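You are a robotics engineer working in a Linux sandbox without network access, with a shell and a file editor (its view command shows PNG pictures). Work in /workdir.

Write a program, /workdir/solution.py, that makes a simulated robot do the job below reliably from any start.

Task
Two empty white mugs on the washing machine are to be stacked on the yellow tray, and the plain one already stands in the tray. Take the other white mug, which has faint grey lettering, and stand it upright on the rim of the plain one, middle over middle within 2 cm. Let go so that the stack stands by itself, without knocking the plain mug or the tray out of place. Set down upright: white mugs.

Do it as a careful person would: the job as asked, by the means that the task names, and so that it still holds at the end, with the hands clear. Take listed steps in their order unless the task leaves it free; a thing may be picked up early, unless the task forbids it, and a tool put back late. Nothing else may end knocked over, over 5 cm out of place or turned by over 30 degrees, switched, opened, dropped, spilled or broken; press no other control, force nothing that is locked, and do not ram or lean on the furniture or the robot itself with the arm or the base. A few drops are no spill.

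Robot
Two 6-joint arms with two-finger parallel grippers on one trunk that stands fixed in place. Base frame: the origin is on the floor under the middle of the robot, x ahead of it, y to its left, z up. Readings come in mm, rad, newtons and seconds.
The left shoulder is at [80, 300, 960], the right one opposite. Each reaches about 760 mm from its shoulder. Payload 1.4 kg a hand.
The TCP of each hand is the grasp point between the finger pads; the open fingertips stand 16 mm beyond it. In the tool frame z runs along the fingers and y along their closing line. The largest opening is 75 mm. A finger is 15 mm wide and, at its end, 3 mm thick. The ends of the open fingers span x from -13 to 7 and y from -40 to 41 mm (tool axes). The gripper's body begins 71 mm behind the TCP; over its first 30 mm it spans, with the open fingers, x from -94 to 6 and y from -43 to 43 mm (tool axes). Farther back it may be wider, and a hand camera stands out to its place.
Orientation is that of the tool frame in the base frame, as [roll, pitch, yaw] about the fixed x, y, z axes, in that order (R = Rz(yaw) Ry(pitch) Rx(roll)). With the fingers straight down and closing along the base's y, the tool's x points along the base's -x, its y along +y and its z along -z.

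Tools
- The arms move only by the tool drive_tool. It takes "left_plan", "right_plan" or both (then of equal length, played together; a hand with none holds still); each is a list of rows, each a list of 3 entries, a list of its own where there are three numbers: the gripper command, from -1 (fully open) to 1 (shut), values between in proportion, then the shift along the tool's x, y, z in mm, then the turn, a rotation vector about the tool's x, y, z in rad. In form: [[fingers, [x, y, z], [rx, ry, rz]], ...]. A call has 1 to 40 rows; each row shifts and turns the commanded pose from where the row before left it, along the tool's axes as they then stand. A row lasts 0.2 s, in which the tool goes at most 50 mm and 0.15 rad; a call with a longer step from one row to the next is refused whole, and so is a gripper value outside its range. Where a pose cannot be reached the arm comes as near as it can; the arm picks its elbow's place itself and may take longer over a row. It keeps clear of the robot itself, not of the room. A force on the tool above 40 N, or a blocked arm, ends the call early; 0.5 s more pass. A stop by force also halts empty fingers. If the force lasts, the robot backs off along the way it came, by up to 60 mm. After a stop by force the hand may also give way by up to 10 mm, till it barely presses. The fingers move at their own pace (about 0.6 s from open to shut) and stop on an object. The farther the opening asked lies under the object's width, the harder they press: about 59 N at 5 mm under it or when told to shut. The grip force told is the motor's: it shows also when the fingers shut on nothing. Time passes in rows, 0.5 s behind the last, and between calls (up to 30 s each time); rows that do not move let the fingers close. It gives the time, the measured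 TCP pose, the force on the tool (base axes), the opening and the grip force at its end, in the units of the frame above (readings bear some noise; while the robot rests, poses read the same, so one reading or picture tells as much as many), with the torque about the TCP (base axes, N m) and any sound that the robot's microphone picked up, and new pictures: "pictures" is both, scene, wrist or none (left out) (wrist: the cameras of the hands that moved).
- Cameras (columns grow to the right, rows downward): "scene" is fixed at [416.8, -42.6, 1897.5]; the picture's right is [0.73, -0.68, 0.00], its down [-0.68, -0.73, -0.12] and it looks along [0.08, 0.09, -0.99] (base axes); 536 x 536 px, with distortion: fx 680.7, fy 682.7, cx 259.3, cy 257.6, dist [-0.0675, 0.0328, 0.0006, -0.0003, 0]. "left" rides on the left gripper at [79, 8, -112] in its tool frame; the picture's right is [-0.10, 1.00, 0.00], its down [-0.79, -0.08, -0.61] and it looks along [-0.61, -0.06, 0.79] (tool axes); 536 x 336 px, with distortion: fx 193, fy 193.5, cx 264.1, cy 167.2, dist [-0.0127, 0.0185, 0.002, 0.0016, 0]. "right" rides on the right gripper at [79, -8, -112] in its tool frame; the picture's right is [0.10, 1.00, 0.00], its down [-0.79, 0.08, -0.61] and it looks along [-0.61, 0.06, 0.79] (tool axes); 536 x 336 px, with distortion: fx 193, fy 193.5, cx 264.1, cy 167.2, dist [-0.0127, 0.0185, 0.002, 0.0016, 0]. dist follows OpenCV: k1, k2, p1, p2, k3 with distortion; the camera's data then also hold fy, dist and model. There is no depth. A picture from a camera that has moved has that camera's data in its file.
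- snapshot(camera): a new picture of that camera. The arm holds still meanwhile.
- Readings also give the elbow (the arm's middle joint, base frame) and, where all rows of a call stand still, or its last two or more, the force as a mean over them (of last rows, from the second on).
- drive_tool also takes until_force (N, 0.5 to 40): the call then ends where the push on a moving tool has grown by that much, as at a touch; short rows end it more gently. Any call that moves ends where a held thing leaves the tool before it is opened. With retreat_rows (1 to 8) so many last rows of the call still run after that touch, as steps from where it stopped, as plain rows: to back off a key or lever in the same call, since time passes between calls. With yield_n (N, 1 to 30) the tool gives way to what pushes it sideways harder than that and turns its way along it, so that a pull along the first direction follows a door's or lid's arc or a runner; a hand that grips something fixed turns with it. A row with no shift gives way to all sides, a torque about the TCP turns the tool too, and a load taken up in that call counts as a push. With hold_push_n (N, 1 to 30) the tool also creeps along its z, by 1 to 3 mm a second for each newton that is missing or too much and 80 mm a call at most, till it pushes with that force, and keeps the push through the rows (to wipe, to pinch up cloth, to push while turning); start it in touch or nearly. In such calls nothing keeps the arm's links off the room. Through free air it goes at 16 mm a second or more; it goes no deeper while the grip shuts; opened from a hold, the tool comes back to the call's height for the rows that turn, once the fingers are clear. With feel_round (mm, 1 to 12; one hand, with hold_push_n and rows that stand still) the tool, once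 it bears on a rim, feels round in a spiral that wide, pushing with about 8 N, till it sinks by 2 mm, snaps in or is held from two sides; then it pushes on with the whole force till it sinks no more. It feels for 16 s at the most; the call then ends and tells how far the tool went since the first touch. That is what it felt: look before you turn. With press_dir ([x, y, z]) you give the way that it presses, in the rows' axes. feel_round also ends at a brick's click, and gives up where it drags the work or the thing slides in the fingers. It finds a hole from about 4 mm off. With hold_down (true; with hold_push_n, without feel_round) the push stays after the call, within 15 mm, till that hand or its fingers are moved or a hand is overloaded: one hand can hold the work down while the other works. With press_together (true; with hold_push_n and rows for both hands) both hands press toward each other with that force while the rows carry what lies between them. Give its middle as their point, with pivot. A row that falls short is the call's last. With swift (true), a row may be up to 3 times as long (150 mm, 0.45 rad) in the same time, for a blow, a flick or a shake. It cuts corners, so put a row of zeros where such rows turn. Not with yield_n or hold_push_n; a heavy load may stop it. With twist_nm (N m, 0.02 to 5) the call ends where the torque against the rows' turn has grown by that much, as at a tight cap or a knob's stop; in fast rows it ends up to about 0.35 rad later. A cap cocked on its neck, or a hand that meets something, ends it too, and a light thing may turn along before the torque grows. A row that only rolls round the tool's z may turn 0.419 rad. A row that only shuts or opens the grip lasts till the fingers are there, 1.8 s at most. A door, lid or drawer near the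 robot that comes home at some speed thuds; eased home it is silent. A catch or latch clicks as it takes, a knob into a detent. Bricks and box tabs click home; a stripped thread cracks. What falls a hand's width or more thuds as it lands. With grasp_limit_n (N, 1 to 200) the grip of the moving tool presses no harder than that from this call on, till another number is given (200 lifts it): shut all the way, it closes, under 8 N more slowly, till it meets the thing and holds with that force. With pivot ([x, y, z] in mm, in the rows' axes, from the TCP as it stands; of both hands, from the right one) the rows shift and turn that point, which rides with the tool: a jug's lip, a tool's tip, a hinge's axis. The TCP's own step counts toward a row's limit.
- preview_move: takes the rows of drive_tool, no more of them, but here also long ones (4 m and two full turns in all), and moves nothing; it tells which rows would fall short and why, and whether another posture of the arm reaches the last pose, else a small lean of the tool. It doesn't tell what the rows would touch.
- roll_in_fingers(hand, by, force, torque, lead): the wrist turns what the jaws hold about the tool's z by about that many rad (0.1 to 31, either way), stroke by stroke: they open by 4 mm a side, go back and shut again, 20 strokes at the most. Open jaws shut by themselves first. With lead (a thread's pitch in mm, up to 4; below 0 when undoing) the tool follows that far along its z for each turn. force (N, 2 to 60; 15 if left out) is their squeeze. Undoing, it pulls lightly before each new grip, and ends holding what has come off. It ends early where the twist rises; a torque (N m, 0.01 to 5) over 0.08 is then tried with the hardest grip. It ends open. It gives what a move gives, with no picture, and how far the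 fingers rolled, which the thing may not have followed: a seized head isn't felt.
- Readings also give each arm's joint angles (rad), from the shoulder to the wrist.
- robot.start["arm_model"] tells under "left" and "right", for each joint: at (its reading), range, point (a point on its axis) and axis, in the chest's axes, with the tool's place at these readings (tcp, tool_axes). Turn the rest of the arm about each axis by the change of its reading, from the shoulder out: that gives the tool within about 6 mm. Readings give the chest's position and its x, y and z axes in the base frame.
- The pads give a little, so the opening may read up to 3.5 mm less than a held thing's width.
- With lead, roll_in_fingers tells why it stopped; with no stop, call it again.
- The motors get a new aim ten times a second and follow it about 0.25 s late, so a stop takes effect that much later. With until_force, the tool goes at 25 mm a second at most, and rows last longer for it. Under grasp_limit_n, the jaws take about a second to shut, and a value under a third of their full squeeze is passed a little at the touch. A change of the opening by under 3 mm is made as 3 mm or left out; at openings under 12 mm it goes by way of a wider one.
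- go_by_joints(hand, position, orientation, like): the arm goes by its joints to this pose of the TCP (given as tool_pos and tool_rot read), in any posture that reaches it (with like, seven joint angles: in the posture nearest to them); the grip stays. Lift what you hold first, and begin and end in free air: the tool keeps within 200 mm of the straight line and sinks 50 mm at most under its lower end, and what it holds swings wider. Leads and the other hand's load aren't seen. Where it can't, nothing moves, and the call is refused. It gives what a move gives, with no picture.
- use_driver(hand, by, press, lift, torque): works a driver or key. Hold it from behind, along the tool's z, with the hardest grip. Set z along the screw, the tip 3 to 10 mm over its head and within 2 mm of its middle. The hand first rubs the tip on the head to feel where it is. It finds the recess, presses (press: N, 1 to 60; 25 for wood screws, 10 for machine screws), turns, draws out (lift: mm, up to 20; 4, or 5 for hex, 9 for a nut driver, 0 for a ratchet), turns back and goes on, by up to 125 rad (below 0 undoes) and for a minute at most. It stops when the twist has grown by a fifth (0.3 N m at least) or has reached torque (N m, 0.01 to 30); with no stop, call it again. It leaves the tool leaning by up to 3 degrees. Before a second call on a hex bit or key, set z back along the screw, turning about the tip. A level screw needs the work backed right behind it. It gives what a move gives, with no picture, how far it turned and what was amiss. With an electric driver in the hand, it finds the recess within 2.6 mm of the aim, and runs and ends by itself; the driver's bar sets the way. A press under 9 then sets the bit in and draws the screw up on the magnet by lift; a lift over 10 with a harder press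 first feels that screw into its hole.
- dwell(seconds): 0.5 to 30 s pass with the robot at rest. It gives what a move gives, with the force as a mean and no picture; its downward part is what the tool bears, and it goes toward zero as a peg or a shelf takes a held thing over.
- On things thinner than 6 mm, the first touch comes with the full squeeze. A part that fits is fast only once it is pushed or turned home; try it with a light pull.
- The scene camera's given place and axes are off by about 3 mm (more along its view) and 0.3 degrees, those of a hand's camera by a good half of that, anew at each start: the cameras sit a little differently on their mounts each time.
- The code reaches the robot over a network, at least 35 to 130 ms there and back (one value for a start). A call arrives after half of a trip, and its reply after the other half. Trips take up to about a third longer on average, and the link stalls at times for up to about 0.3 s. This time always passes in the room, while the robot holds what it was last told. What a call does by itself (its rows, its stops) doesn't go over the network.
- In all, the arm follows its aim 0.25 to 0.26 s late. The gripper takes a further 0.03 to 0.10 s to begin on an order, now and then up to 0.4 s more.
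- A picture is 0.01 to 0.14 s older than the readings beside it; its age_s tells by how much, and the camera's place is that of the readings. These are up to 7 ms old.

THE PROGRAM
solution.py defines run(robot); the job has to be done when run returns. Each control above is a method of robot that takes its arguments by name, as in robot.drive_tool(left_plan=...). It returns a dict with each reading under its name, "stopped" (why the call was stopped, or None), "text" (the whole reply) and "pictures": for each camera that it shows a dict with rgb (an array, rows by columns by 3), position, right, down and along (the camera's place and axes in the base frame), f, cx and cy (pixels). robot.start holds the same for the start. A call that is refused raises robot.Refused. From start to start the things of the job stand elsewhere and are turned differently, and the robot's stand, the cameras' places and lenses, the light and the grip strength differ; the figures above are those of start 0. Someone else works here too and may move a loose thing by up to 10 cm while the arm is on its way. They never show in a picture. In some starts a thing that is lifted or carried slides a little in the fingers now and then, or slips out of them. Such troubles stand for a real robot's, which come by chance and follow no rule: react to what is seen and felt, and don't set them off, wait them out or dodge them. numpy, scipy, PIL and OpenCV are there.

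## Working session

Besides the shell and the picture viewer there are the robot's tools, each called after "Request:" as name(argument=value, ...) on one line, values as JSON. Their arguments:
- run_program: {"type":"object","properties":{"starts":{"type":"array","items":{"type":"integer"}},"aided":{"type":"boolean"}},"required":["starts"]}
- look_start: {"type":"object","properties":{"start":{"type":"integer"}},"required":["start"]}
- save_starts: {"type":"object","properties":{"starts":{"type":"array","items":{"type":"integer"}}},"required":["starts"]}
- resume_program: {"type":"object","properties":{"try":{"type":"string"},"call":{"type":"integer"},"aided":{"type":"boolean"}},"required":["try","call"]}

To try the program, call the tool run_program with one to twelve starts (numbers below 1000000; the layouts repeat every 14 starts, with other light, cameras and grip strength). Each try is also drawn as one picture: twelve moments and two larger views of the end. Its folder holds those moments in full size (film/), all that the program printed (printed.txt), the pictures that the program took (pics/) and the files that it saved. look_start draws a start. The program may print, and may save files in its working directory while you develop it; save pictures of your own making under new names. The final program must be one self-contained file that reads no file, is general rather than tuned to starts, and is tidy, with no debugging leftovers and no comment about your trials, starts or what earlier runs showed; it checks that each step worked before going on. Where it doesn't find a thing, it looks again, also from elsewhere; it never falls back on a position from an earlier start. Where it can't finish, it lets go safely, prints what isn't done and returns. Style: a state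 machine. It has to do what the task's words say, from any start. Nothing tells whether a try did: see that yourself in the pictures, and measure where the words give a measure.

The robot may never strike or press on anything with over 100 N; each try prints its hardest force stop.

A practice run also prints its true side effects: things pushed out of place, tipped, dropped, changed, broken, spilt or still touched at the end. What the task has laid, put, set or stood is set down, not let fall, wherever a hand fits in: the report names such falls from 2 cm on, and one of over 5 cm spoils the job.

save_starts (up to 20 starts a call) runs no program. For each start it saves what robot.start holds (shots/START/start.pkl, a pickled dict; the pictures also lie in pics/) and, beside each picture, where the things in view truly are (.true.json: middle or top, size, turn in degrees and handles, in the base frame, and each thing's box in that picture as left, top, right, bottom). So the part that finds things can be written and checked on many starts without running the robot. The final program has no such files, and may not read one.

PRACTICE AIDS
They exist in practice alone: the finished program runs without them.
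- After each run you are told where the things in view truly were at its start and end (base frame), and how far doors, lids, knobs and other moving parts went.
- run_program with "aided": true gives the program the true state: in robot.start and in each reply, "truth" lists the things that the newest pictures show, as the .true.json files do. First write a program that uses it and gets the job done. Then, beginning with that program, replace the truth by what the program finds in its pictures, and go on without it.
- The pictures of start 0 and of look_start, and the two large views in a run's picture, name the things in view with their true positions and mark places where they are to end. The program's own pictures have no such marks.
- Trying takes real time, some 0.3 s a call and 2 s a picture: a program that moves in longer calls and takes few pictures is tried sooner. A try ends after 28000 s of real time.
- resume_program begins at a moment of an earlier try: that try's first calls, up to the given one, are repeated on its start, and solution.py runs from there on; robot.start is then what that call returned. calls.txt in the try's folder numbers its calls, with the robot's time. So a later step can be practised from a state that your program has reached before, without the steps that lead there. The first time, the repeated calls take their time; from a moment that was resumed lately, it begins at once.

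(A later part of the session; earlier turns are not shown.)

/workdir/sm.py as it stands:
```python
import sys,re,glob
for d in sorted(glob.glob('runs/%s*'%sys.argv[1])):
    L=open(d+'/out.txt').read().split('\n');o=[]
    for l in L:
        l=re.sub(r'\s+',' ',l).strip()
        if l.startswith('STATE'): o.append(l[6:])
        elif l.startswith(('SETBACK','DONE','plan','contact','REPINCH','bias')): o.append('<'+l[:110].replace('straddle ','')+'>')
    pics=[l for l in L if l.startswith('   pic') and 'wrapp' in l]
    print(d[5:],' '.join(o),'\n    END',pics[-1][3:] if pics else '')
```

```bash
cd /workdir && python3 sm.py 032 | tail -40 && cat runs/032_start148/out.txt | head -120
```

```text
032_start140 clear_view survey plan <plan handle 0 [609.3 129.5 951. ] left 1 [ 33. -34.4 -13.2]> approach straddle <bias [ 5.3 9.8 -28.9] [-5.9 1.7]> pinch lift <SETBACK the arm halted (stopped in row 7 (left hand): the held thing left the tool; the commanded pose is now > withdraw survey plan <plan handle 12 [609.2 129.5 951. ] left 1 [ 33. -22.9 -13.2]> approach straddle <bias [ 7.2 10.2 -29.3] [-5.6 2. ]> pinch lift <SETBACK the arm halted (stopped in row 8 (left hand): the held thing left the tool; the commanded pose is now > withdraw survey plan <plan handle 21 [609.3 129.5 951. ] left 1 [ 33. -10.5 -13.2]> approach straddle <bias [ 6.6 11.7 -30.1] [-6.5 3.4]> pinch lift carry align lower <contact gap -1.2> release withdraw survey inspect <DONE 1.5719193290587725> 
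    END pic 26 scene  wrapp [601 131 951] yaw 25 tilt 0 plain [600 130 854] yaw 0 tilt 0
032_start141 clear_view survey plan <plan handle 0 [ 474.8 -123.1 850. ] right 1 [56. 16.5 18.2]> approach straddle <SETBACK the mug was lost from its place as the fingers came down> withdraw survey plan <plan handle -3 [ 485.8 -112.3 850. ] right 1 [56. 23.9 28.8]> approach straddle <bias [-1.3 7. 3.8] [2.6 1.8]> pinch lift carry align lower release withdraw survey plan <plan handle 3 [496.6 82.9 951. ] left 1 [ 50. -30.2 -21.7]> approach straddle <bias [-2.7 -3.4 -1.4] [-0.2 -1.5]> pinch lift carry align lower <contact gap -0.6> release withdraw survey inspect <DONE 2.5262460489289986> 
    END pic 26 scene  wrapp [502 80 951] yaw 7 tilt 0 plain [500 80 854] yaw 0 tilt 0
032_start148 clear_view survey plan <plan handle 0 [550.7 82.2 951. ] left 1 [ 39. -29.3 -29.6]> approach <SETBACK the hand's camera did not find the mug where it had been seen> withdraw survey plan <plan handle 0 [ 526.9 -107.7 850. ] right -1 [56. 7.2 7.8]> approach straddle <bias [-2.6 0.9 4.2] [ 1. -0.6]> pinch lift carry align lower release withdraw survey plan <plan handle -6 [550.7 82.2 951. ] left 1 [ 39. -37.3 -29.6]> approach straddle <bias [ 6.2 27. -37.6] [-4.6 7.7]> pinch lift carry align find_plain carry align lower <contact gap -1.6> release withdraw survey inspect <DONE 1.7213880150192697> 
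    END pic 31 scene  wrapp [552 84 951] yaw 12 tilt 0 plain [551 85 854] yaw 0 tilt 0
032_start151 clear_view survey plan <plan handle 3 [601.2 179.4 951. ] left 1 [ 36. -34.3 -8.4]> approach straddle <bias [ 5.6 -3.2 -2.5] [1. 0.9]> pinch lift carry align lower <contact gap 0.9> release withdraw survey inspect <DONE 0.3891865117931747> 
    END pic 14 scene  wrapp [600 179 951] yaw 27 tilt 0 plain [600 180 854] yaw 0 tilt 0
032_start154 clear_view survey plan <plan handle 0 [603. 131.1 951. ] left 1 [ 33. -34.3 -13.2]> approach straddle <bias [ 3.7 15. -26.9] [-6. 1.6]> pinch lift carry align lower <contact gap 0.4> release withdraw survey inspect <DONE 2.08253563304677> 
    END pic 16 scene  wrapp [602 130 951] yaw 24 tilt 0 plain [600 130 854] yaw 0 tilt 0
032_start156 clear_view survey plan <plan handle 3 [471.5 -66.4 850. ] right -1 [56. 6.3 4.7]> approach straddle <SETBACK the mug was lost from its place as the fingers came down> withdraw survey plan <plan handle 0 [502.1 -73.9 850. ] right -1 [56. 6.6 12.5]> approach straddle <bias [ 7.3 -10.2 5.9] [ 4.6 -1.3]> pinch lift carry align lower release withdraw survey plan <plan handle 3 [504.5 127.1 951. ] left 1 [ 50. -26.2 -16.4]> approach straddle <bias [ 6.3 -6.8 -1. ] [ 1.3 -1.6]> pinch lift carry align lower <contact gap -1.2> release withdraw survey inspect <DONE 1.7668537851450297> 
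    END pic 28 scene  wrapp [501 130 951] yaw 17 tilt 0 plain [500 130 854] yaw 0 tilt 0
032_start160 clear_view survey plan <plan handle 3 [515.7 -77. 850. ] right 1 [56. 17.4 20.6]> approach straddle <bias [ 13.5 -17.1 -8.8] [-1.5 -5.5]> pinch lift carry align lower release withdraw survey plan <plan handle 0 [503.8 126.2 951. ] left 1 [ 50. -25.7 -26.5]> approach straddle <bias [ 6.7 1.9 -5.8] [0.1 0.9]> pinch lift carry align lower <contact gap -2.3> release withdraw survey inspect <DONE 0.6889841247651757> 
    END pic 23 scene  wrapp [501 130 951] yaw 0 tilt 0 plain [500 130 854] yaw 0 tilt 0
032_start57 clear_view survey plan <plan handle 0 [ 453.3 -146.3 850. ] right 1 [56. 16. 16.8]> approach straddle <bias [2.8 5.7 4.3] [2.9 1.3]> pinch lift carry align lower release withdraw survey plan <plan handle 12 [504.1 82.7 951. ] left 1 [ 46. -24.8 -41.4]> approach straddle <bias [ 0.9 -4.3 -1.4] [-0.3 -2.5]> pinch lift carry align lower <contact gap -2.5> release withdraw survey inspect <DONE 3.202796424915536> 
    END pic 25 scene  wrapp [499 82 951] yaw -1 tilt 0 plain [500 80 854] yaw 0 tilt 0
STATE clear_view
   mv l 1.8 [ 308.9  328.7 1006.6] lag [ 1.   1.2 -1.6] [-0.4 -0.3  0.3] F [ 1.7 -1.   3.3] w 75.0 slack 158  
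   mv r 3.6 [ 312.4 -328.8 1006.9] lag [-2.4 -1.5 -1.9] [0.6 0.2 0.1] F [1.7 1.1 0.9] w 75.0 slack 158  
STATE survey
   pic 0 scene  wrapp [529 -137 850] yaw 0 tilt 0 plain [550 80 854] yaw 0 tilt 0
   survey [551.7  82.6 850. ] [ 528.8 -135.9  850. ]
STATE plan
   plan handle 0 [550.7  82.2 951. ] left 1 [ 39.  -29.3 -29.6]
STATE approach
   mv l 10.4 [ 510.9  -81.  1015.3] lag [-1.7 -1.4  3.4] [ 0.4 -0.5 -0.2] F [7.7 0.1 2.9] w 44.0 slack 38  
   pic 1 left  wrapp [577 -195 850] yaw 0 tilt 0 plain [550 80 854] yaw 0 tilt 0
   fit hand [ 553.6 -194.2  907.9] d [ 24.8 -58.3  57.8] lean [-3.1  5.3] match 0.39 seen 1.00
SETBACK the hand's camera did not find the mug where it had been seen
STATE withdraw
   mv l 17.5 [ 310.2  326.6 1006.5] lag [-1.7  2.   1.9] [0.  0.  0.2] F [ 1.  -0.7  1.5] w 44.0 slack 158  
STATE survey
   pic 2 scene  wrapp [577 -195 850] yaw 0 tilt 0 plain [550 80 854] yaw 0 tilt 0
   survey [551.7  82.6 850. ] [ 576.8 -194.4  850. ]
STATE plan
   plan handle 0 [ 526.9 -107.7  850. ] right -1 [56.   7.2  7.8]
STATE approach
   mv r 24.4 [ 537.1 -239.  1006.4] lag [-2.1  0.7  0.7] [-0.  -0.5 -0.1] F [ 9.3 -0.2  3.9] w 44.0 slack 64  
   pic 3 right  wrapp [577 -195 850] yaw 0 tilt 0 plain [550 80 854] yaw 0 tilt 0
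   fit hand [ 579.7 -192.2  847. ] d [ 2.9  2.2 -3. ] lean [ 0.  -1.1] match 0.66 seen 1.00
STATE straddle
   mv r 26.5 [ 571.5 -233.3  974.3] lag [ 2.4  0.7 -2.3] [ 0.2 -0.4 -0.1] F [-4.6 -0.1 -1.1] w 44.0 slack 54  
   pic 4 right  wrapp [577 -195 850] yaw 0 tilt 0 plain [550 80 854] yaw 0 tilt 0
   fit hand [ 579.  -192.9  846.7] d [-0.8 -0.7 -0.3] lean [ 0.7 -1. ] match 0.64 seen 0.97
   straddle miss [-16.3  -2.6  51.4]
   mv r 28.8 [ 585.7 -231.2  936.5] lag [ 1.7  0.7 -3.9] [0.4 0.2 0. ] F [-2.3  0.2  0.8] w 44.0 slack 57  
   pic 5 right  wrapp [577 -195 850] yaw 0 tilt 0 plain [550 80 854] yaw 0 tilt 0
   fit hand [ 579.1 -194.   846.4] d [ 0.1 -1.1 -0.3] lean [ 0.7 -0.9] match 0.56 seen 1.00
   straddle miss [-2.3  0.5 13.8]
   mv r 30.7 [ 589.9 -230.7  926.7] lag [-0.3 -0.  -7.9] [0.3 0.7 0.1] F [-0.9  0.3  2. ] w 44.0 slack 58  
   mv r 31.7 [ 588.3 -231.5  921.3] lag [-0.6 -0.2 -6.4] [0.2 0.6 0.1] F [0.3 0.5 1.3] w 44.0 slack 60  
   pic 6 right  wrapp [577 -195 850] yaw 0 tilt 0 plain [550 80 854] yaw 0 tilt 0
   fit hand [ 579.4 -195.3  845.8] d [ 0.3 -1.3 -0.6] lean [ 1.  -0.6] match 0.55 seen 1.00
   straddle miss [-0.4  1.1 -0.9]
   bias [-2.6  0.9  4.2] [ 1.  -0.6]
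STATE pinch
   mv r 33.8 [ 588.3 -232.2  921.1] lag [-0.5  0.5 -6.2] [0.5 0.6 0.1] F [-1.1  0.3  0.7] w 5.7 slack 60  
   pic 7 right  wrapp [580 -195 853] yaw -4 tilt 3 plain [550 80 854] yaw 0 tilt 0
   fit hand [ 582.5 -192.   848.3] d [3.  4.3 2.9] lean [ 1.  -4.3] match 0.58 seen 1.00
   held [-0.2 33.5 23.4] [-0.1 -3.6] depth 21.3
STATE lift
   mv r 36.5 [ 581.9 -232.8  962.7] lag [ 8.9  0.3 28.2] [ 0.5 -4.7  0.1] F [ 0.6 -0.5 -5.9] w 5.7 slack 39  
   pic 8 right  wrapp [573 -196 893] yaw -4 tilt 4 plain [550 80 854] yaw 0 tilt 0
   fit hand [ 576.7 -191.3  890.6] d [2.4 1.4 0.6] lean [ 1.3 -4.6] match 0.60 seen 1.00
   held [ 0.4 34.1 24.1] [-1.2 -3.9] depth 21.7
STATE carry
   mv r 38.9 [ 538.2 -144.   972.3] lag [ 5.3  0.5 21.3] [ 0.2 -3.8 -0.5] F [ 6.1 -0.9 -0.8] w 5.7 slack 56  
STATE align
   pic 9 right  wrapp [529 -108 900] yaw -2 tilt 0 plain [550 80 854] yaw 0 tilt 0
   fit hand [ 533.7 -106.9  897.7] d [ 0.1  0.2 -0. ] lean [ 0.2 -1.1] match 0.56 seen 1.00
   held [ 0.6 34.4 24.1] [-1.2 -3.8] depth 21.7
   pic 10 scene  wrapp [529 -108 900] yaw -2 tilt 0 plain [550 80 854] yaw 0 tilt 0
   fit above [ 528.2 -107.   901.9] d [-3.  -1.1 -0. ] lean [0.5 0.1] match 0.78 seen 0.46
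   off goal [ 1.2  0.7 51.9] bias [-5.6 -0.2  4.2]
   mv r 41.4 [ 530.9 -146.8  941.6] lag [10.7  0.8 22. ] [ 0.1 -4.8 -0.6] F [ 5.5  0.  -1.4] w 5.7 slack 75  
   pic 11 right  wrapp [522 -111 870] yaw -3 tilt 1 plain [550 80 854] yaw 0 tilt 0
   fit hand [ 523.4 -111.9  866. ] d [-2.7 -2.  -0.9] lean [ 2.  -0.2] match 0.58 seen 1.00
   held [ 0.1 33.8 23.1] [ 0.2 -3.2] depth 21.1
   pic 12 scene  wrapp [522 -111 870] yaw -3 tilt 1 plain [550 80 854] yaw 0 tilt 0
   fit above [ 520.8 -110.3  870.2] d [3.  1.8 0. ] lean [1.  0.3] match 0.77 seen 0.45
   off goal [-6.1 -2.6 20.2] bias [-2.6  1.6  4.2]
STATE lower
   mv r 43.6 [ 533.8 -145.6  941. ] lag [12.9  1.2 19.6] [ 0.2 -4.7 -0.7] F [ 1.1 -0.2 -3.2] w 5.7 slack 77  
   lost -10.6 gap 19.7
   mv r 44.5 [ 535.2 -145.   941.3] lag [13.5  1.4 16.3] [ 0.2 -4.3 -0.8] F [-1.3 -0.1 -2.4] w 5.7 slack 76  
   lost -7.3 gap 20.0
   mv r 45.5 [ 536.3 -144.8  941.2] lag [13.   1.7 13.4] [ 0.3 -3.6 -0.8] F [-4.8 -0.8 -3.5] w 5.7 slack 75  
   lost -4.4 gap 19.9
   mv r 46.5 [ 537.  -144.7  937.8] lag [11.8  2.2 13.8] [ 0.5 -3.6 -0.6] F [-6.  -0.9 -5.3] w 5.7 slack 74  
   lost 0.0 gap 16.5
   mv r 47.5 [ 537.4 -144.1  937.2] lag [10.   2.2 11.4] [ 0.6 -3.4 -0.5] F [ 1.5 -0.3 -1.4] w 5.7 slack 76  
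   lost 2.4 gap 15.9
   mv r 48.5 [ 535.  -144.9  931.1] lag [10.8  2.2 14.5] [ 0.8 -3.7 -0.3] F [ 1.5  0.3 -0.6] w 5.7 slack 78  
   lost 0.0 gap 9.8
   mv r 49.5 [ 536.5 -144.6  928.8] lag [10.   2.4 13.8] [ 0.7 -3.6 -0.3] F [ 2.7 -0.2 -0.9] w 5.7 slack 81  
   lost 0.0 gap 7.5
   mv r 50.5 [ 534.6 -145.   923.6] lag [11.2  2.4 16. ] [ 0.7 -3.8 -0.3] F [ 3.1 -0.1 -2. ] w 5.7 slack 82  
   lost 0.0 gap 2.3
   mv r 51.5 [ 536.5 -144.1  924.3] lag [10.3  2.2 12.3] [ 0.7 -3.5 -0.3] F [ 1.6 -0.7 -1.4] w 5.7 slack 84  
   lost 3.7 gap 3.0
   mv r 52.5 [ 536.5 -144.6  921.9] lag [ 9.6  2.4 11.7] [ 0.7 -3.1 -0.2] F [ 3.4 -0.4  0.1] w 5.6 slack 84  
   lost 0.0 gap 0.6
   mv r 53.5 [ 536.4 -144.5  921.8] lag [8.9 2.5 8.8] [ 0.7 -2.7 -0.2] F [ 2.3 -0.   0.1] w 5.6 slack 85  
   lost 2.9 gap 0.5
   mv r 54.5 [ 536.3 -144.3  921.7] lag [8.2 2.4 5.9] [ 0.7 -2.4 -0.2] F [ 1.   0.1 -0.3] w 5.6 slack 85  
   lost 5.8 gap 0.4
   mv r 55.5 [ 536.4 -144.6  921.4] lag [7.6 2.5 3.2] [ 0.6 -2.  -0.1] F [-2.  -0.8  1. ] w 5.6 slack 85  
   lost 8.5 gap 0.1
   mv r 56.4 [ 536.5 -144.8  921.4] lag [6.9 2.9 0.2] [ 0.5 -1.6 -0. ] F [3.6 0.3 3.3] w 5.6 slack 86  
   lost 11.5 gap 0.1
STATE release
   mv r 58.9 [ 536.5 -145.5  921.6] lag [7.1 3.6 0. ] [ 0.7 -1.7  0. ] F [ 0.1  0.6 -1. ] w 43.5 slack 86  
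STATE withdraw
   mv r 61.6 [ 492.7 -143.7 1001. ] lag [-0.3  0.9  3.8] [-0.1 -0.9 -0.1] F [ 3.4 -0.8  1. ] w 43.5 slack 141  
   mv r 64.0 [ 312.  -329.1 1008.7] lag [-2.4 -0.2  0.1] [0.3 0.2 0. ] F [0.7 1.3 0.7] w 43.5 slack 158  
STATE survey
   pic 13 scene  wrapp [528 -109 850] yaw -3 tilt 0 plain [550 80 854] yaw 0 tilt 0
   survey [551.7  82.6 850. ] [ 528.  -107.8  850. ]
STATE plan
   plan handle -6 [550.7  82.2 951. ] left 1 [ 39.  -37.3 -29.6]
STATE approach
   mv l 69.6 [ 513.9  -45.3 1018.9] lag [ 1.8 -2.   3.4] [ 0.  -0.2 -0.4] F [ 6.7 -0.2  1.6] w 44.0 slack 51  
   pic 14 left  wrapp [528 -109 850] yaw -3 tilt 0 plain [550 80 854] yaw 0 tilt 0
   fit hand [ 526.7 -137.2  894.4] d [ -1.4 -29.4  44.4] lean [-4.4  6.4] match 0.58 seen 1.00
STATE straddle
   mv l 72.4 [ 530.9  -83.7 1033.7] lag [ 3.7 -4.1 -2.1] [-0.4  0.   0. ] F [-9.9  1.1 -3.8] w 44.0 slack 45  
   mv l 73.5 [ 530.5  -89.9 1030.7] lag [ 2.1 -1.2 -4.6] [-0.1  0.4 -0. ] F [-11.3   0.8  -4.4] w 44.0 slack 45  
   pic 15 left  wrapp [528 -109 850] yaw -3 tilt 0 plain [550 80 854] yaw 0 tilt 0
   fit hand [ 524.8 -139.8  890.7] d [-1.9 -2.6 -3.8] lean [-4.4  7.2] match 0.63 seen 0.74
   straddle miss [-11.9  10.8  54.3]
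   mv l 75.8 [539.8 -98.  993.2] lag [ 1.1 -1.1 -9.6] [-0.3  0.9 -0.1] F [-0.5  0.1  1.3] w 44.0 slack 54  
   mv l 77.1 [539.  -99.6 988.3] lag [-0.2  0.7 -9.6] [-0.2  1.1  0.2] F [-10.1   1.5  -1.3] w 44.0 slack 55  
   pic 16 left  wrapp [528 -109 850] yaw -3 tilt 0 plain [550 80 854] yaw 0 tilt 0
   fit hand [ 522.1 -137.6  887.5] d [-2.7  2.2 -3.2] lean [-4.2  7.1] match 0.65 seen 0.82
   straddle miss [-1.  -0.9 15.1]
   mv l 78.9 [540.1 -98.6 973.8] lag [ -0.2   0.6 -10.3] [-0.1  0.8  0.3] F [0.7 0.2 1.9] w 44.0 slack 60  
```

```bash
cd /workdir && cat clean.sh build.sh && ./clean.sh && wc -l solution.py && sed -n 1,420p solution.py
```

```text
#!/bin/bash
# final build: no logging
cat p1_head.py p2_vision.py p3_find.py p4_arm.py p5_plan.py p6_job.py | grep -v -E '^\s*dbg[a-z_]*\(' > solution.py
python3 -c "import ast,sys; ast.parse(open('solution.py').read()); print('ok')"
grep -n dbg solution.py; wc -l solution.py
#!/bin/bash
# dev build with logging; extra files are appended before the wrapper
cat p1_head.py p0_dbg.py p2_vision.py p3_find.py p4_arm.py p5_plan.py p6_job.py "$@" p9_dbg.py > solution.py
ok
1161 solution.py
1161 solution.py
"""Stack the lettered white mug on the plain one that stands in the yellow tray.

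A mug is wider than the jaws open, so it is pinched by its wall, with the hand
slanted as steeply as the arm's reach allows. Mugs are found by fitting their
outline to the pictures. Lengths are in mm, angles in rad, places in the base frame.
"""
import re
from collections import namedtuple
from itertools import product

import cv2
import numpy as np
from scipy.spatial.transform import Rotation

UP = np.array([0.0, 0.0, 1.0])
DEG = np.pi / 180

# The things of the job.
WORKTOP_Z = 850.0
TRAY_FLOOR_Z = 854.0
TRAY_EDGE_Z = 880.0
MUG_HEIGHT = 97.0
MUG_RADIUS = 40.3
MUG_BORE = 36.0
MUG_FLOOR = 7.0
HANDLE_REACH = 74.0
STACK_Z = TRAY_FLOOR_Z + MUG_HEIGHT


# ---------------------------------------------------------------- geometry

def unit(v):
    return v / np.linalg.norm(v, axis=-1, keepdims=True)


def turn(rotvec):
    return Rotation.from_rotvec(rotvec).as_matrix()


def rotvec(matrix):
    return Rotation.from_matrix(matrix).as_rotvec()


def turn_between(a, b):
    """The smallest rotation that takes direction a to direction b."""
    a, b = unit(a), unit(b)
    normal = np.cross(a, b)
    sine = np.linalg.norm(normal)
    return turn(normal * np.arctan2(sine, a @ b) / max(sine, 1e-12))


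def heading(azimuth):
    return np.array([np.cos(azimuth), np.sin(azimuth), 0.0])


def circle(count):
    return np.array([heading(2 * np.pi * i / count) for i in range(count)])


def box(x, y, z):
    return np.array(list(product(x, y, z)), float)


def azimuth_of(v):
    return np.arctan2(v[1], v[0])


def wrap(angle):
    return (angle + np.pi) % (2 * np.pi) - np.pi


def apart(a, b):
    """Level distance between places."""
    return np.linalg.norm((np.asarray(a) - b)[..., :2], axis=-1)


class Pose(namedtuple("Pose", "place axes")):
    """A frame: its origin, and its axes as columns."""

    def shifted(self, by):
        return Pose(self.place + by, self.axes)

    def outward(self, points):
        return points @ self.axes.T + self.place

    def then(self, other):
        return Pose(self.outward(other.place), self.axes @ other.axes)

    def inverse(self):
        return Pose(-self.axes.T @ self.place, self.axes.T)


class Mug(namedtuple("Mug", "foot axis")):
    """A mug's pose: the middle of its underside, and its axis."""

    @property
    def rim(self):
        return self.foot + MUG_HEIGHT * self.axis

    @property
    def tilt(self):
        return np.arccos(np.clip(self.axis[2], -1, 1))

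    def carried(self, pose):
        return Mug(pose.outward(self.foot), pose.axes @ self.axis)

    def turned(self, pivot, rotation):
        return self.carried(Pose(pivot - rotation @ pivot, rotation))

    def cross_axes(self):
        first = unit(np.cross(self.axis, np.eye(3)[np.argmin(np.abs(self.axis))]))
        return np.array([first, np.cross(self.axis, first)])

    def nudged(self, shift, lean):
        return Mug(self.foot + shift, unit(self.axis + lean))


def upright(place, z):
    return Mug(np.array([place[0], place[1], z], float), UP)


# ------------------------------------------------------------------ vision

ANY_EDGE, DARK_INSIDE, LIGHT_INSIDE = 0, 1, 2
CLEAR_MATCH = 0.52
GOOD_MATCH = 0.42
FAIR_MATCH = 0.36  # enough where a mug is just where it was expected
Outline = namedtuple("Outline", "points along kind weight")
Fit = namedtuple("Fit", "mug match seen")


class View:
    """A picture with its camera model and its edges."""

    DIRECTIONS = 24
    BORDER = 64

    def __init__(self, picture):
        self.rgb = np.asarray(picture["rgb"])
        self.height, self.width = self.rgb.shape[:2]
        self.eye = np.array(picture["position"], float)
        self.axes = np.array([picture[k] for k in ("right", "down", "along")], float).T
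        self.focal = np.array([picture["f"], picture.get("fy", picture["f"])], float)
        self.centre = np.array([picture["cx"], picture["cy"]], float)
        self.dist = np.array(picture.get("dist", np.zeros(5)), float)
        self.hidden = np.zeros((self.height, self.width), np.uint8)

        smooth = cv2.GaussianBlur(self.rgb.astype(np.float32), (0, 0), 0.8)
        light = smooth.mean(axis=2)
        self.white = np.percentile(light, 85)
        self.light = light / self.white
        self.smooth = smooth / self.white
        root = np.sqrt(self.smooth + 0.05)
        tones = np.dstack([root.mean(axis=2),
                           0.6 * (root[..., 0] - root[..., 1]),
                           0.6 * (root[..., :2].mean(axis=2) - root[..., 2])])
        self.gx = cv2.Sobel(tones, cv2.CV_32F, 1, 0, scale=0.125)
        self.gy = cv2.Sobel(tones, cv2.CV_32F, 0, 1, scale=0.125)
        self.energy = (self.gx ** 2 + self.gy ** 2).sum(axis=2)
        self.grain = max(2.5 * np.sqrt(np.percentile(self.energy, 30)), 0.004)
        self.maps = {}

    def project(self, points):
        local = (points - self.eye) @ self.axes
        depth = np.maximum(local[..., 2], 1.0)
        x, y = np.clip(local[..., 0] / depth, -4, 4), np.clip(local[..., 1] / depth, -4, 4)
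        k1, k2, p1, p2, k3 = self.dist
        r2 = x * x + y * y
        gain = 1 + r2 * (k1 + r2 * (k2 + r2 * k3))
        bent = np.stack([x * gain + 2 * p1 * x * y + p2 * (r2 + 2 * x * x),
                         y * gain + p1 * (r2 + 2 * y * y) + 2 * p2 * x * y], axis=-1)
        return bent * self.focal + self.centre

    def rays(self, pixels):
        matrix = np.diag([*self.focal, 1.0])
        matrix[:2, 2] = self.centre
        flat = cv2.undistortPoints(np.reshape(pixels, (-1, 1, 2)).astype(float), matrix, self.dist)[:, 0]
        return unit(np.c_[flat, np.ones(len(flat))] @ self.axes.T)

    def on_level(self, pixels, z):
        rays = self.rays(pixels)
        return self.eye + rays * ((z - self.eye[2]) / rays[:, 2:])

    def sample(self, image, pixels):
        spots = np.atleast_2d(pixels).astype(np.float32)
        grid = spots if spots.ndim == 3 else spots[None]
        values = cv2.remap(image, grid, None, cv2.INTER_LINEAR, borderMode=cv2.BORDER_REPLICATE)
        return values if spots.ndim == 3 else values[0]

    def shows(self, pixels):
        inside = np.all((pixels > 2) & (pixels < [self.width - 3, self.height - 3]), axis=-1)
        return inside & (self.sample(self.hidden, pixels) == 0)

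    def without(self, solids):
        """The same view with convex solids (each a set of points) marked as hiding what is behind."""
        other = object.__new__(View)
        other.__dict__.update(self.__dict__, hidden=self.hidden.copy())
        for solid in solids:
            hull = cv2.convexHull(np.round(self.project(solid)).astype(np.int32))
            cv2.fillConvexPoly(other.hidden, hull, 1)
        return other

    def response(self, kind, direction):
        """How much each pixel is like an edge of this kind and direction, 0 to 1, with a border."""
        if kind == LIGHT_INSIDE:
            kind, direction = DARK_INSIDE, (direction + self.DIRECTIONS // 2) % self.DIRECTIONS
        if kind == ANY_EDGE:
            direction %= self.DIRECTIONS // 2
        if (kind, direction) not in self.maps:
            cos, sin = heading(2 * np.pi * direction / self.DIRECTIONS)[:2].astype(np.float32)
            across = self.gx * cos + self.gy * sin
            power = (across ** 2).sum(axis=2)
            likeness = power / (power + 4 * (self.energy - power) + 2 * self.grain ** 2)
            if kind == DARK_INSIDE:
                likeness *= across[..., 0] > 0
            self.maps[kind, direction] = np.pad(likeness.astype(np.float32), self.BORDER)
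        return self.maps[kind, direction]


def outline(mug, eye):
    """Points on the edges of a mug that a camera at eye sees, in the mug's own axes (x toward the eye)."""
    sight = eye - mug.foot
    height = sight @ mug.axis
    away = max(np.linalg.norm(sight - height * mug.axis), MUG_RADIUS + 0.5)
    graze = np.arccos(MUG_RADIUS / away)
    parts = []

    def arc(radius, z, angles, kind, weight):
        cos, sin, zero = np.cos(angles), np.sin(angles), np.zeros(len(angles))
        parts.append((np.c_[radius * cos, radius * sin, zero + z], np.c_[-sin, cos, zero], zero + kind, zero + weight))

    ring = wrap(np.arange(40) * np.pi / 20)
    near = np.abs(ring) < graze
    look_down = (height - MUG_HEIGHT) / away
    if look_down > 0.05:
        arc(MUG_RADIUS, MUG_HEIGHT, ring[~near], ANY_EDGE, 1.0)
        arc(MUG_BORE, MUG_HEIGHT, ring[near], DARK_INSIDE, 1.0)
    else:
        arc(MUG_RADIUS, MUG_HEIGHT, ring[near], ANY_EDGE, 1.0)
    if look_down > 0.25:
        arc(MUG_BORE, MUG_HEIGHT, ring[~near], DARK_INSIDE, 0.5)
        share = (MUG_HEIGHT - MUG_FLOOR) / (height - MUG_FLOOR)
        at_rim = np.hypot(MUG_BORE * np.cos(ring) * (1 - share) + away * share, MUG_BORE * np.sin(ring) * (1 - share))
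        arc(MUG_BORE, MUG_FLOOR, ring[at_rim < MUG_BORE - 3], DARK_INSIDE, 1.0)
    if height > 0:
        arc(MUG_RADIUS, 0.0, ring[near], ANY_EDGE, 1.0)
    count = int(18 * away / np.linalg.norm(sight))
    for sign in (1, -1):
        z = np.linspace(6, MUG_HEIGHT - 6, count)
        edge = MUG_RADIUS * heading(sign * graze)
        parts.append((edge + np.outer(z, UP), np.tile(-sign * UP, (count, 1)), np.full(count, ANY_EDGE), np.ones(count)))
    points, along, kind, weight = (np.concatenate(column) for column in zip(*parts))
    return Outline(points, along, kind.astype(int), weight)


def facing(mug, eye):
    """The mug's frame with its x toward the eye."""
    side = unit(np.cross(mug.axis, eye - mug.foot) + 1e-9)
    return Pose(mug.foot, np.c_[np.cross(side, mug.axis), side, mug.axis])


def draw(view, mug, shape):
    """Pixels and outward normals of an outline."""
    frame = facing(mug, view.eye)
    pixels = view.project(frame.outward(shape.points))
    along = unit(view.project(frame.outward(shape.points + shape.along)) - pixels + 1e-9)
    return pixels, np.c_[-along[:, 1], along[:, 0]]


def slide_outline(view, mug, reach):
    """Slide the mug's outline over the picture by up to reach pixels: the best score and its shift."""
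    shape = outline(mug, view.eye)
    pixels, normals = draw(view, mug, shape)
    shown = view.shows(pixels)
    directions = np.round(np.arctan2(normals[:, 1], normals[:, 0]) * View.DIRECTIONS / (2 * np.pi)).astype(int)
    corners = np.round(pixels).astype(int) + View.BORDER - reach
    size = 2 * reach + 1
    total = np.zeros((size, size), np.float32)
    for i in np.flatnonzero(shown):
        x, y = corners[i]
        total += shape.weight[i] * view.response(shape.kind[i], directions[i] % View.DIRECTIONS)[y:y + size, x:x + size]
    y, x = np.unravel_index(np.argmax(total), total.shape)
    return total[y, x] / (shape.weight[shown].sum() + 10), np.array([x - reach, y - reach], float)


def nearest_edges(view, pixels, normals, kind, reach):
    """For each outline point the way along its normal to the likeliest edge, and how clear that edge is."""
    steps = np.arange(-reach - 0.5, reach + 0.6, 0.5)
    spots = pixels[:, None] + steps[None, :, None] * normals[:, None]
    gx, gy = view.sample(view.gx, spots), view.sample(view.gy, spots)
    across = gx * normals[:, 0, None, None] + gy * normals[:, 1, None, None]
    power = (across ** 2).sum(axis=2)
    aslant = np.maximum((gx ** 2 + gy ** 2).sum(axis=2) - power, 0)
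    clear = power / (power + 4 * aslant + view.grain ** 2)
    clear *= (kind[:, None] == ANY_EDGE) | (across[..., 0] > 0)
    size = np.sqrt(power)
    before, here, after = size[:, :-2], size[:, 1:-1], size[:, 2:]
    clear = clear[:, 1:-1] * ((here >= before) & (here > after))
    offsets = steps[1:-1] + 0.25 * (after - before) / np.maximum(2 * here - before - after, 1e-9) * (clear > 0)
    best = np.argmax(clear * np.exp(-(offsets / reach) ** 2), axis=1)
    rows = np.arange(len(pixels))
    return offsets[rows, best], clear[rows, best]


def refine(view, mug, expected, spread, lean):
    """Fit a mug's pose to the edges near its outline.

    It is drawn toward the expected pose, which is good to spread (mm along x, y, z) and lean (rad).
    """
    scale = np.array([*spread, lean, lean])
    for reach in (4, 3, 3, 2, 2, 2):
        shape = outline(mug, view.eye)
        pixels, normals = draw(view, mug, shape)
        shown = view.shows(pixels)
        offsets, clear = nearest_edges(view, pixels, normals, shape.kind, reach)
        cross = mug.cross_axes()

        def moved(by):
            return mug.nudged(by[:3], by[3:] @ cross)

        probes = np.array([0.2, 0.2, 0.2, 0.002, 0.002])
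        slopes = np.array([((draw(view, moved(probe), shape)[0] - pixels) * normals).sum(axis=1)
                           for probe in np.diag(probes)]).T / probes
        pull = np.r_[expected.foot - mug.foot, cross @ expected.axis]
        change = np.zeros(5)
        for _ in range(4):
            misses = (offsets - slopes @ change) / (0.35 * reach)
            weights = shown * shape.weight * clear / (1 + misses ** 2) ** 2
            change = np.linalg.solve(slopes.T @ (slopes * weights[:, None]) + np.diag(scale ** -2.0),
                                     slopes.T @ (weights * offsets) + pull / scale ** 2)
        mug = moved(change)
    agree = clear * np.exp(-((offsets - slopes @ change) / 1.2) ** 2)
    seen = (shape.weight * shown).sum()
    return Fit(mug, (agree * shape.weight * shown).sum() / (seen + 5), seen / shape.weight.sum())


def find_standing(view, z, middle, radius, spread=0.3, lean=0.002, least_match=GOOD_MATCH):
    """Mugs that stand at height z (good to spread and lean) within about radius of middle, the clearest first."""
    cell = 60.0
    steps = np.arange(-(radius // cell), radius // cell + 1) * cell
    found = []
    for dx in steps:
        for dy in steps:
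            guess = upright(middle + np.array([dx, dy, 0]), z)
            waist = guess.foot + 0.5 * MUG_HEIGHT * UP
            reach = int(0.75 * cell * view.focal[0] / np.linalg.norm(waist - view.eye))
            score, shift = slide_outline(view, guess, min(reach, View.BORDER))
            if score > 0.3:
                found.append((score, swung(view, guess, shift) if spread > 1 else
                              upright(view.on_level(view.project(waist) + shift, waist[2])[0], z)))
    fits = []
    for _, guess in sorted(found, key=lambda entry: -entry[0])[:14]:
        if all(apart(guess.foot, fit.mug.foot) > 4 for fit in fits):
            fits.append(refine(view, guess, guess, (20, 20, spread), lean))
    mugs = []
    for fit in sorted(fits, key=lambda fit: -fit.match):
        alone = all(apart(fit.mug.foot, other.foot) > 1.8 * MUG_RADIUS for other in mugs)
        if fit.match > least_match and alone and looks_like_mug(view, fit.mug):
            mugs.append(fit.mug)
    return mugs


def swung(view, mug, shift):
    """The mug turned about the camera so that its image moves by shift."""
    waist = mug.foot + 0.5 * MUG_HEIGHT * mug.axis
    return mug.turned(view.eye, turn_between(waist - view.eye, view.rays(view.project(waist) + shift)[0]))


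def track(view, expected, reach, spread, lean, leans=(0.0,), depths=(0.0,)):
    """Fit a mug that lies within reach pixels of where it is expected, trying several leans and distances."""
    waist = expected.foot + 0.5 * MUG_HEIGHT * expected.axis
    sight = unit(waist - view.eye)
    cross = expected.cross_axes()
    guesses = []
    for depth, lean_a, lean_b in product(depths, leans, leans):
        axis = unit(expected.axis + np.array([lean_a, lean_b]) @ cross)
        guess = Mug(waist + depth * sight - 0.5 * MUG_HEIGHT * axis, axis)
        score, shift = slide_outline(view, guess, reach)
        guesses.append((score, swung(view, guess, shift)))
    guesses.sort(key=lambda entry: -entry[0])
    fits = [refine(view, guess, expected, spread, lean) for _, guess in guesses[:5]]
    return max(fits, key=lambda fit: fit.match)


def track_near(view, guesses):
    """The mug in a hand camera's view, or None. It is expected at the first guess: elsewhere it has to match better."""
    expected = guesses[0]

    def merit(fit):
        surprise = max(np.linalg.norm(fit.mug.foot - expected.foot), np.linalg.norm(fit.mug.rim - expected.rim))
        return fit.match - (GOOD_MATCH - FAIR_MATCH) * np.clip(surprise / 8 - 1, 0, 1)

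    best = track(view, expected, 8, (10, 10, 10), 0.06, (-0.035, 0, 0.035), (-8, 0, 8))
    for guess in guesses:
        if merit(best) > CLEAR_MATCH:
            break
        wide = track(view, guess, 26, (20, 20, 20), 0.12, (-0.07, 0, 0.07), np.linspace(-22, 22, 5))
        best = max(best, wide, key=merit)
    return best.mug if merit(best) > FAIR_MATCH else None


def looks_like_mug(view, mug):
    """Whether the rim is pale and, seen from above, the inside much darker or, from aside, the wall without colour."""
    frame = facing(mug, view.eye)
    rim = view.project(frame.outward(0.5 * (MUG_RADIUS + MUG_BORE) * circle(24) + MUG_HEIGHT * UP))
    rim = rim[view.shows(rim)]
    pale = np.median(view.sample(view.light, rim)) if len(rim) >= 6 else 0.0
    if pale < 0.42:
        return False
    steepness = unit(view.eye - mug.rim)[2]
    if steepness > 0.85:
        bore = view.project(frame.outward(box((20, 26), (-10, 0, 10), (MUG_HEIGHT,))))
        return view.sample(view.light, bore).min() < 0.65 * pale
    wall = view.sample(view.smooth, view.project(frame.outward(box((35,), (-26, 0, 26), (25, 40, 55, 70, 85)))))
    return steepness > 0.7 or np.mean(np.ptp(wall, axis=1) > 0.5 * wall.mean(axis=1)) < 0.3


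def tray_round(view, mug):
    """The share of a ring about the mug's foot that has the tray's colour."""
    red, green, blue = view.sample(view.smooth, view.project(mug.foot + 62 * circle(36))).T
```

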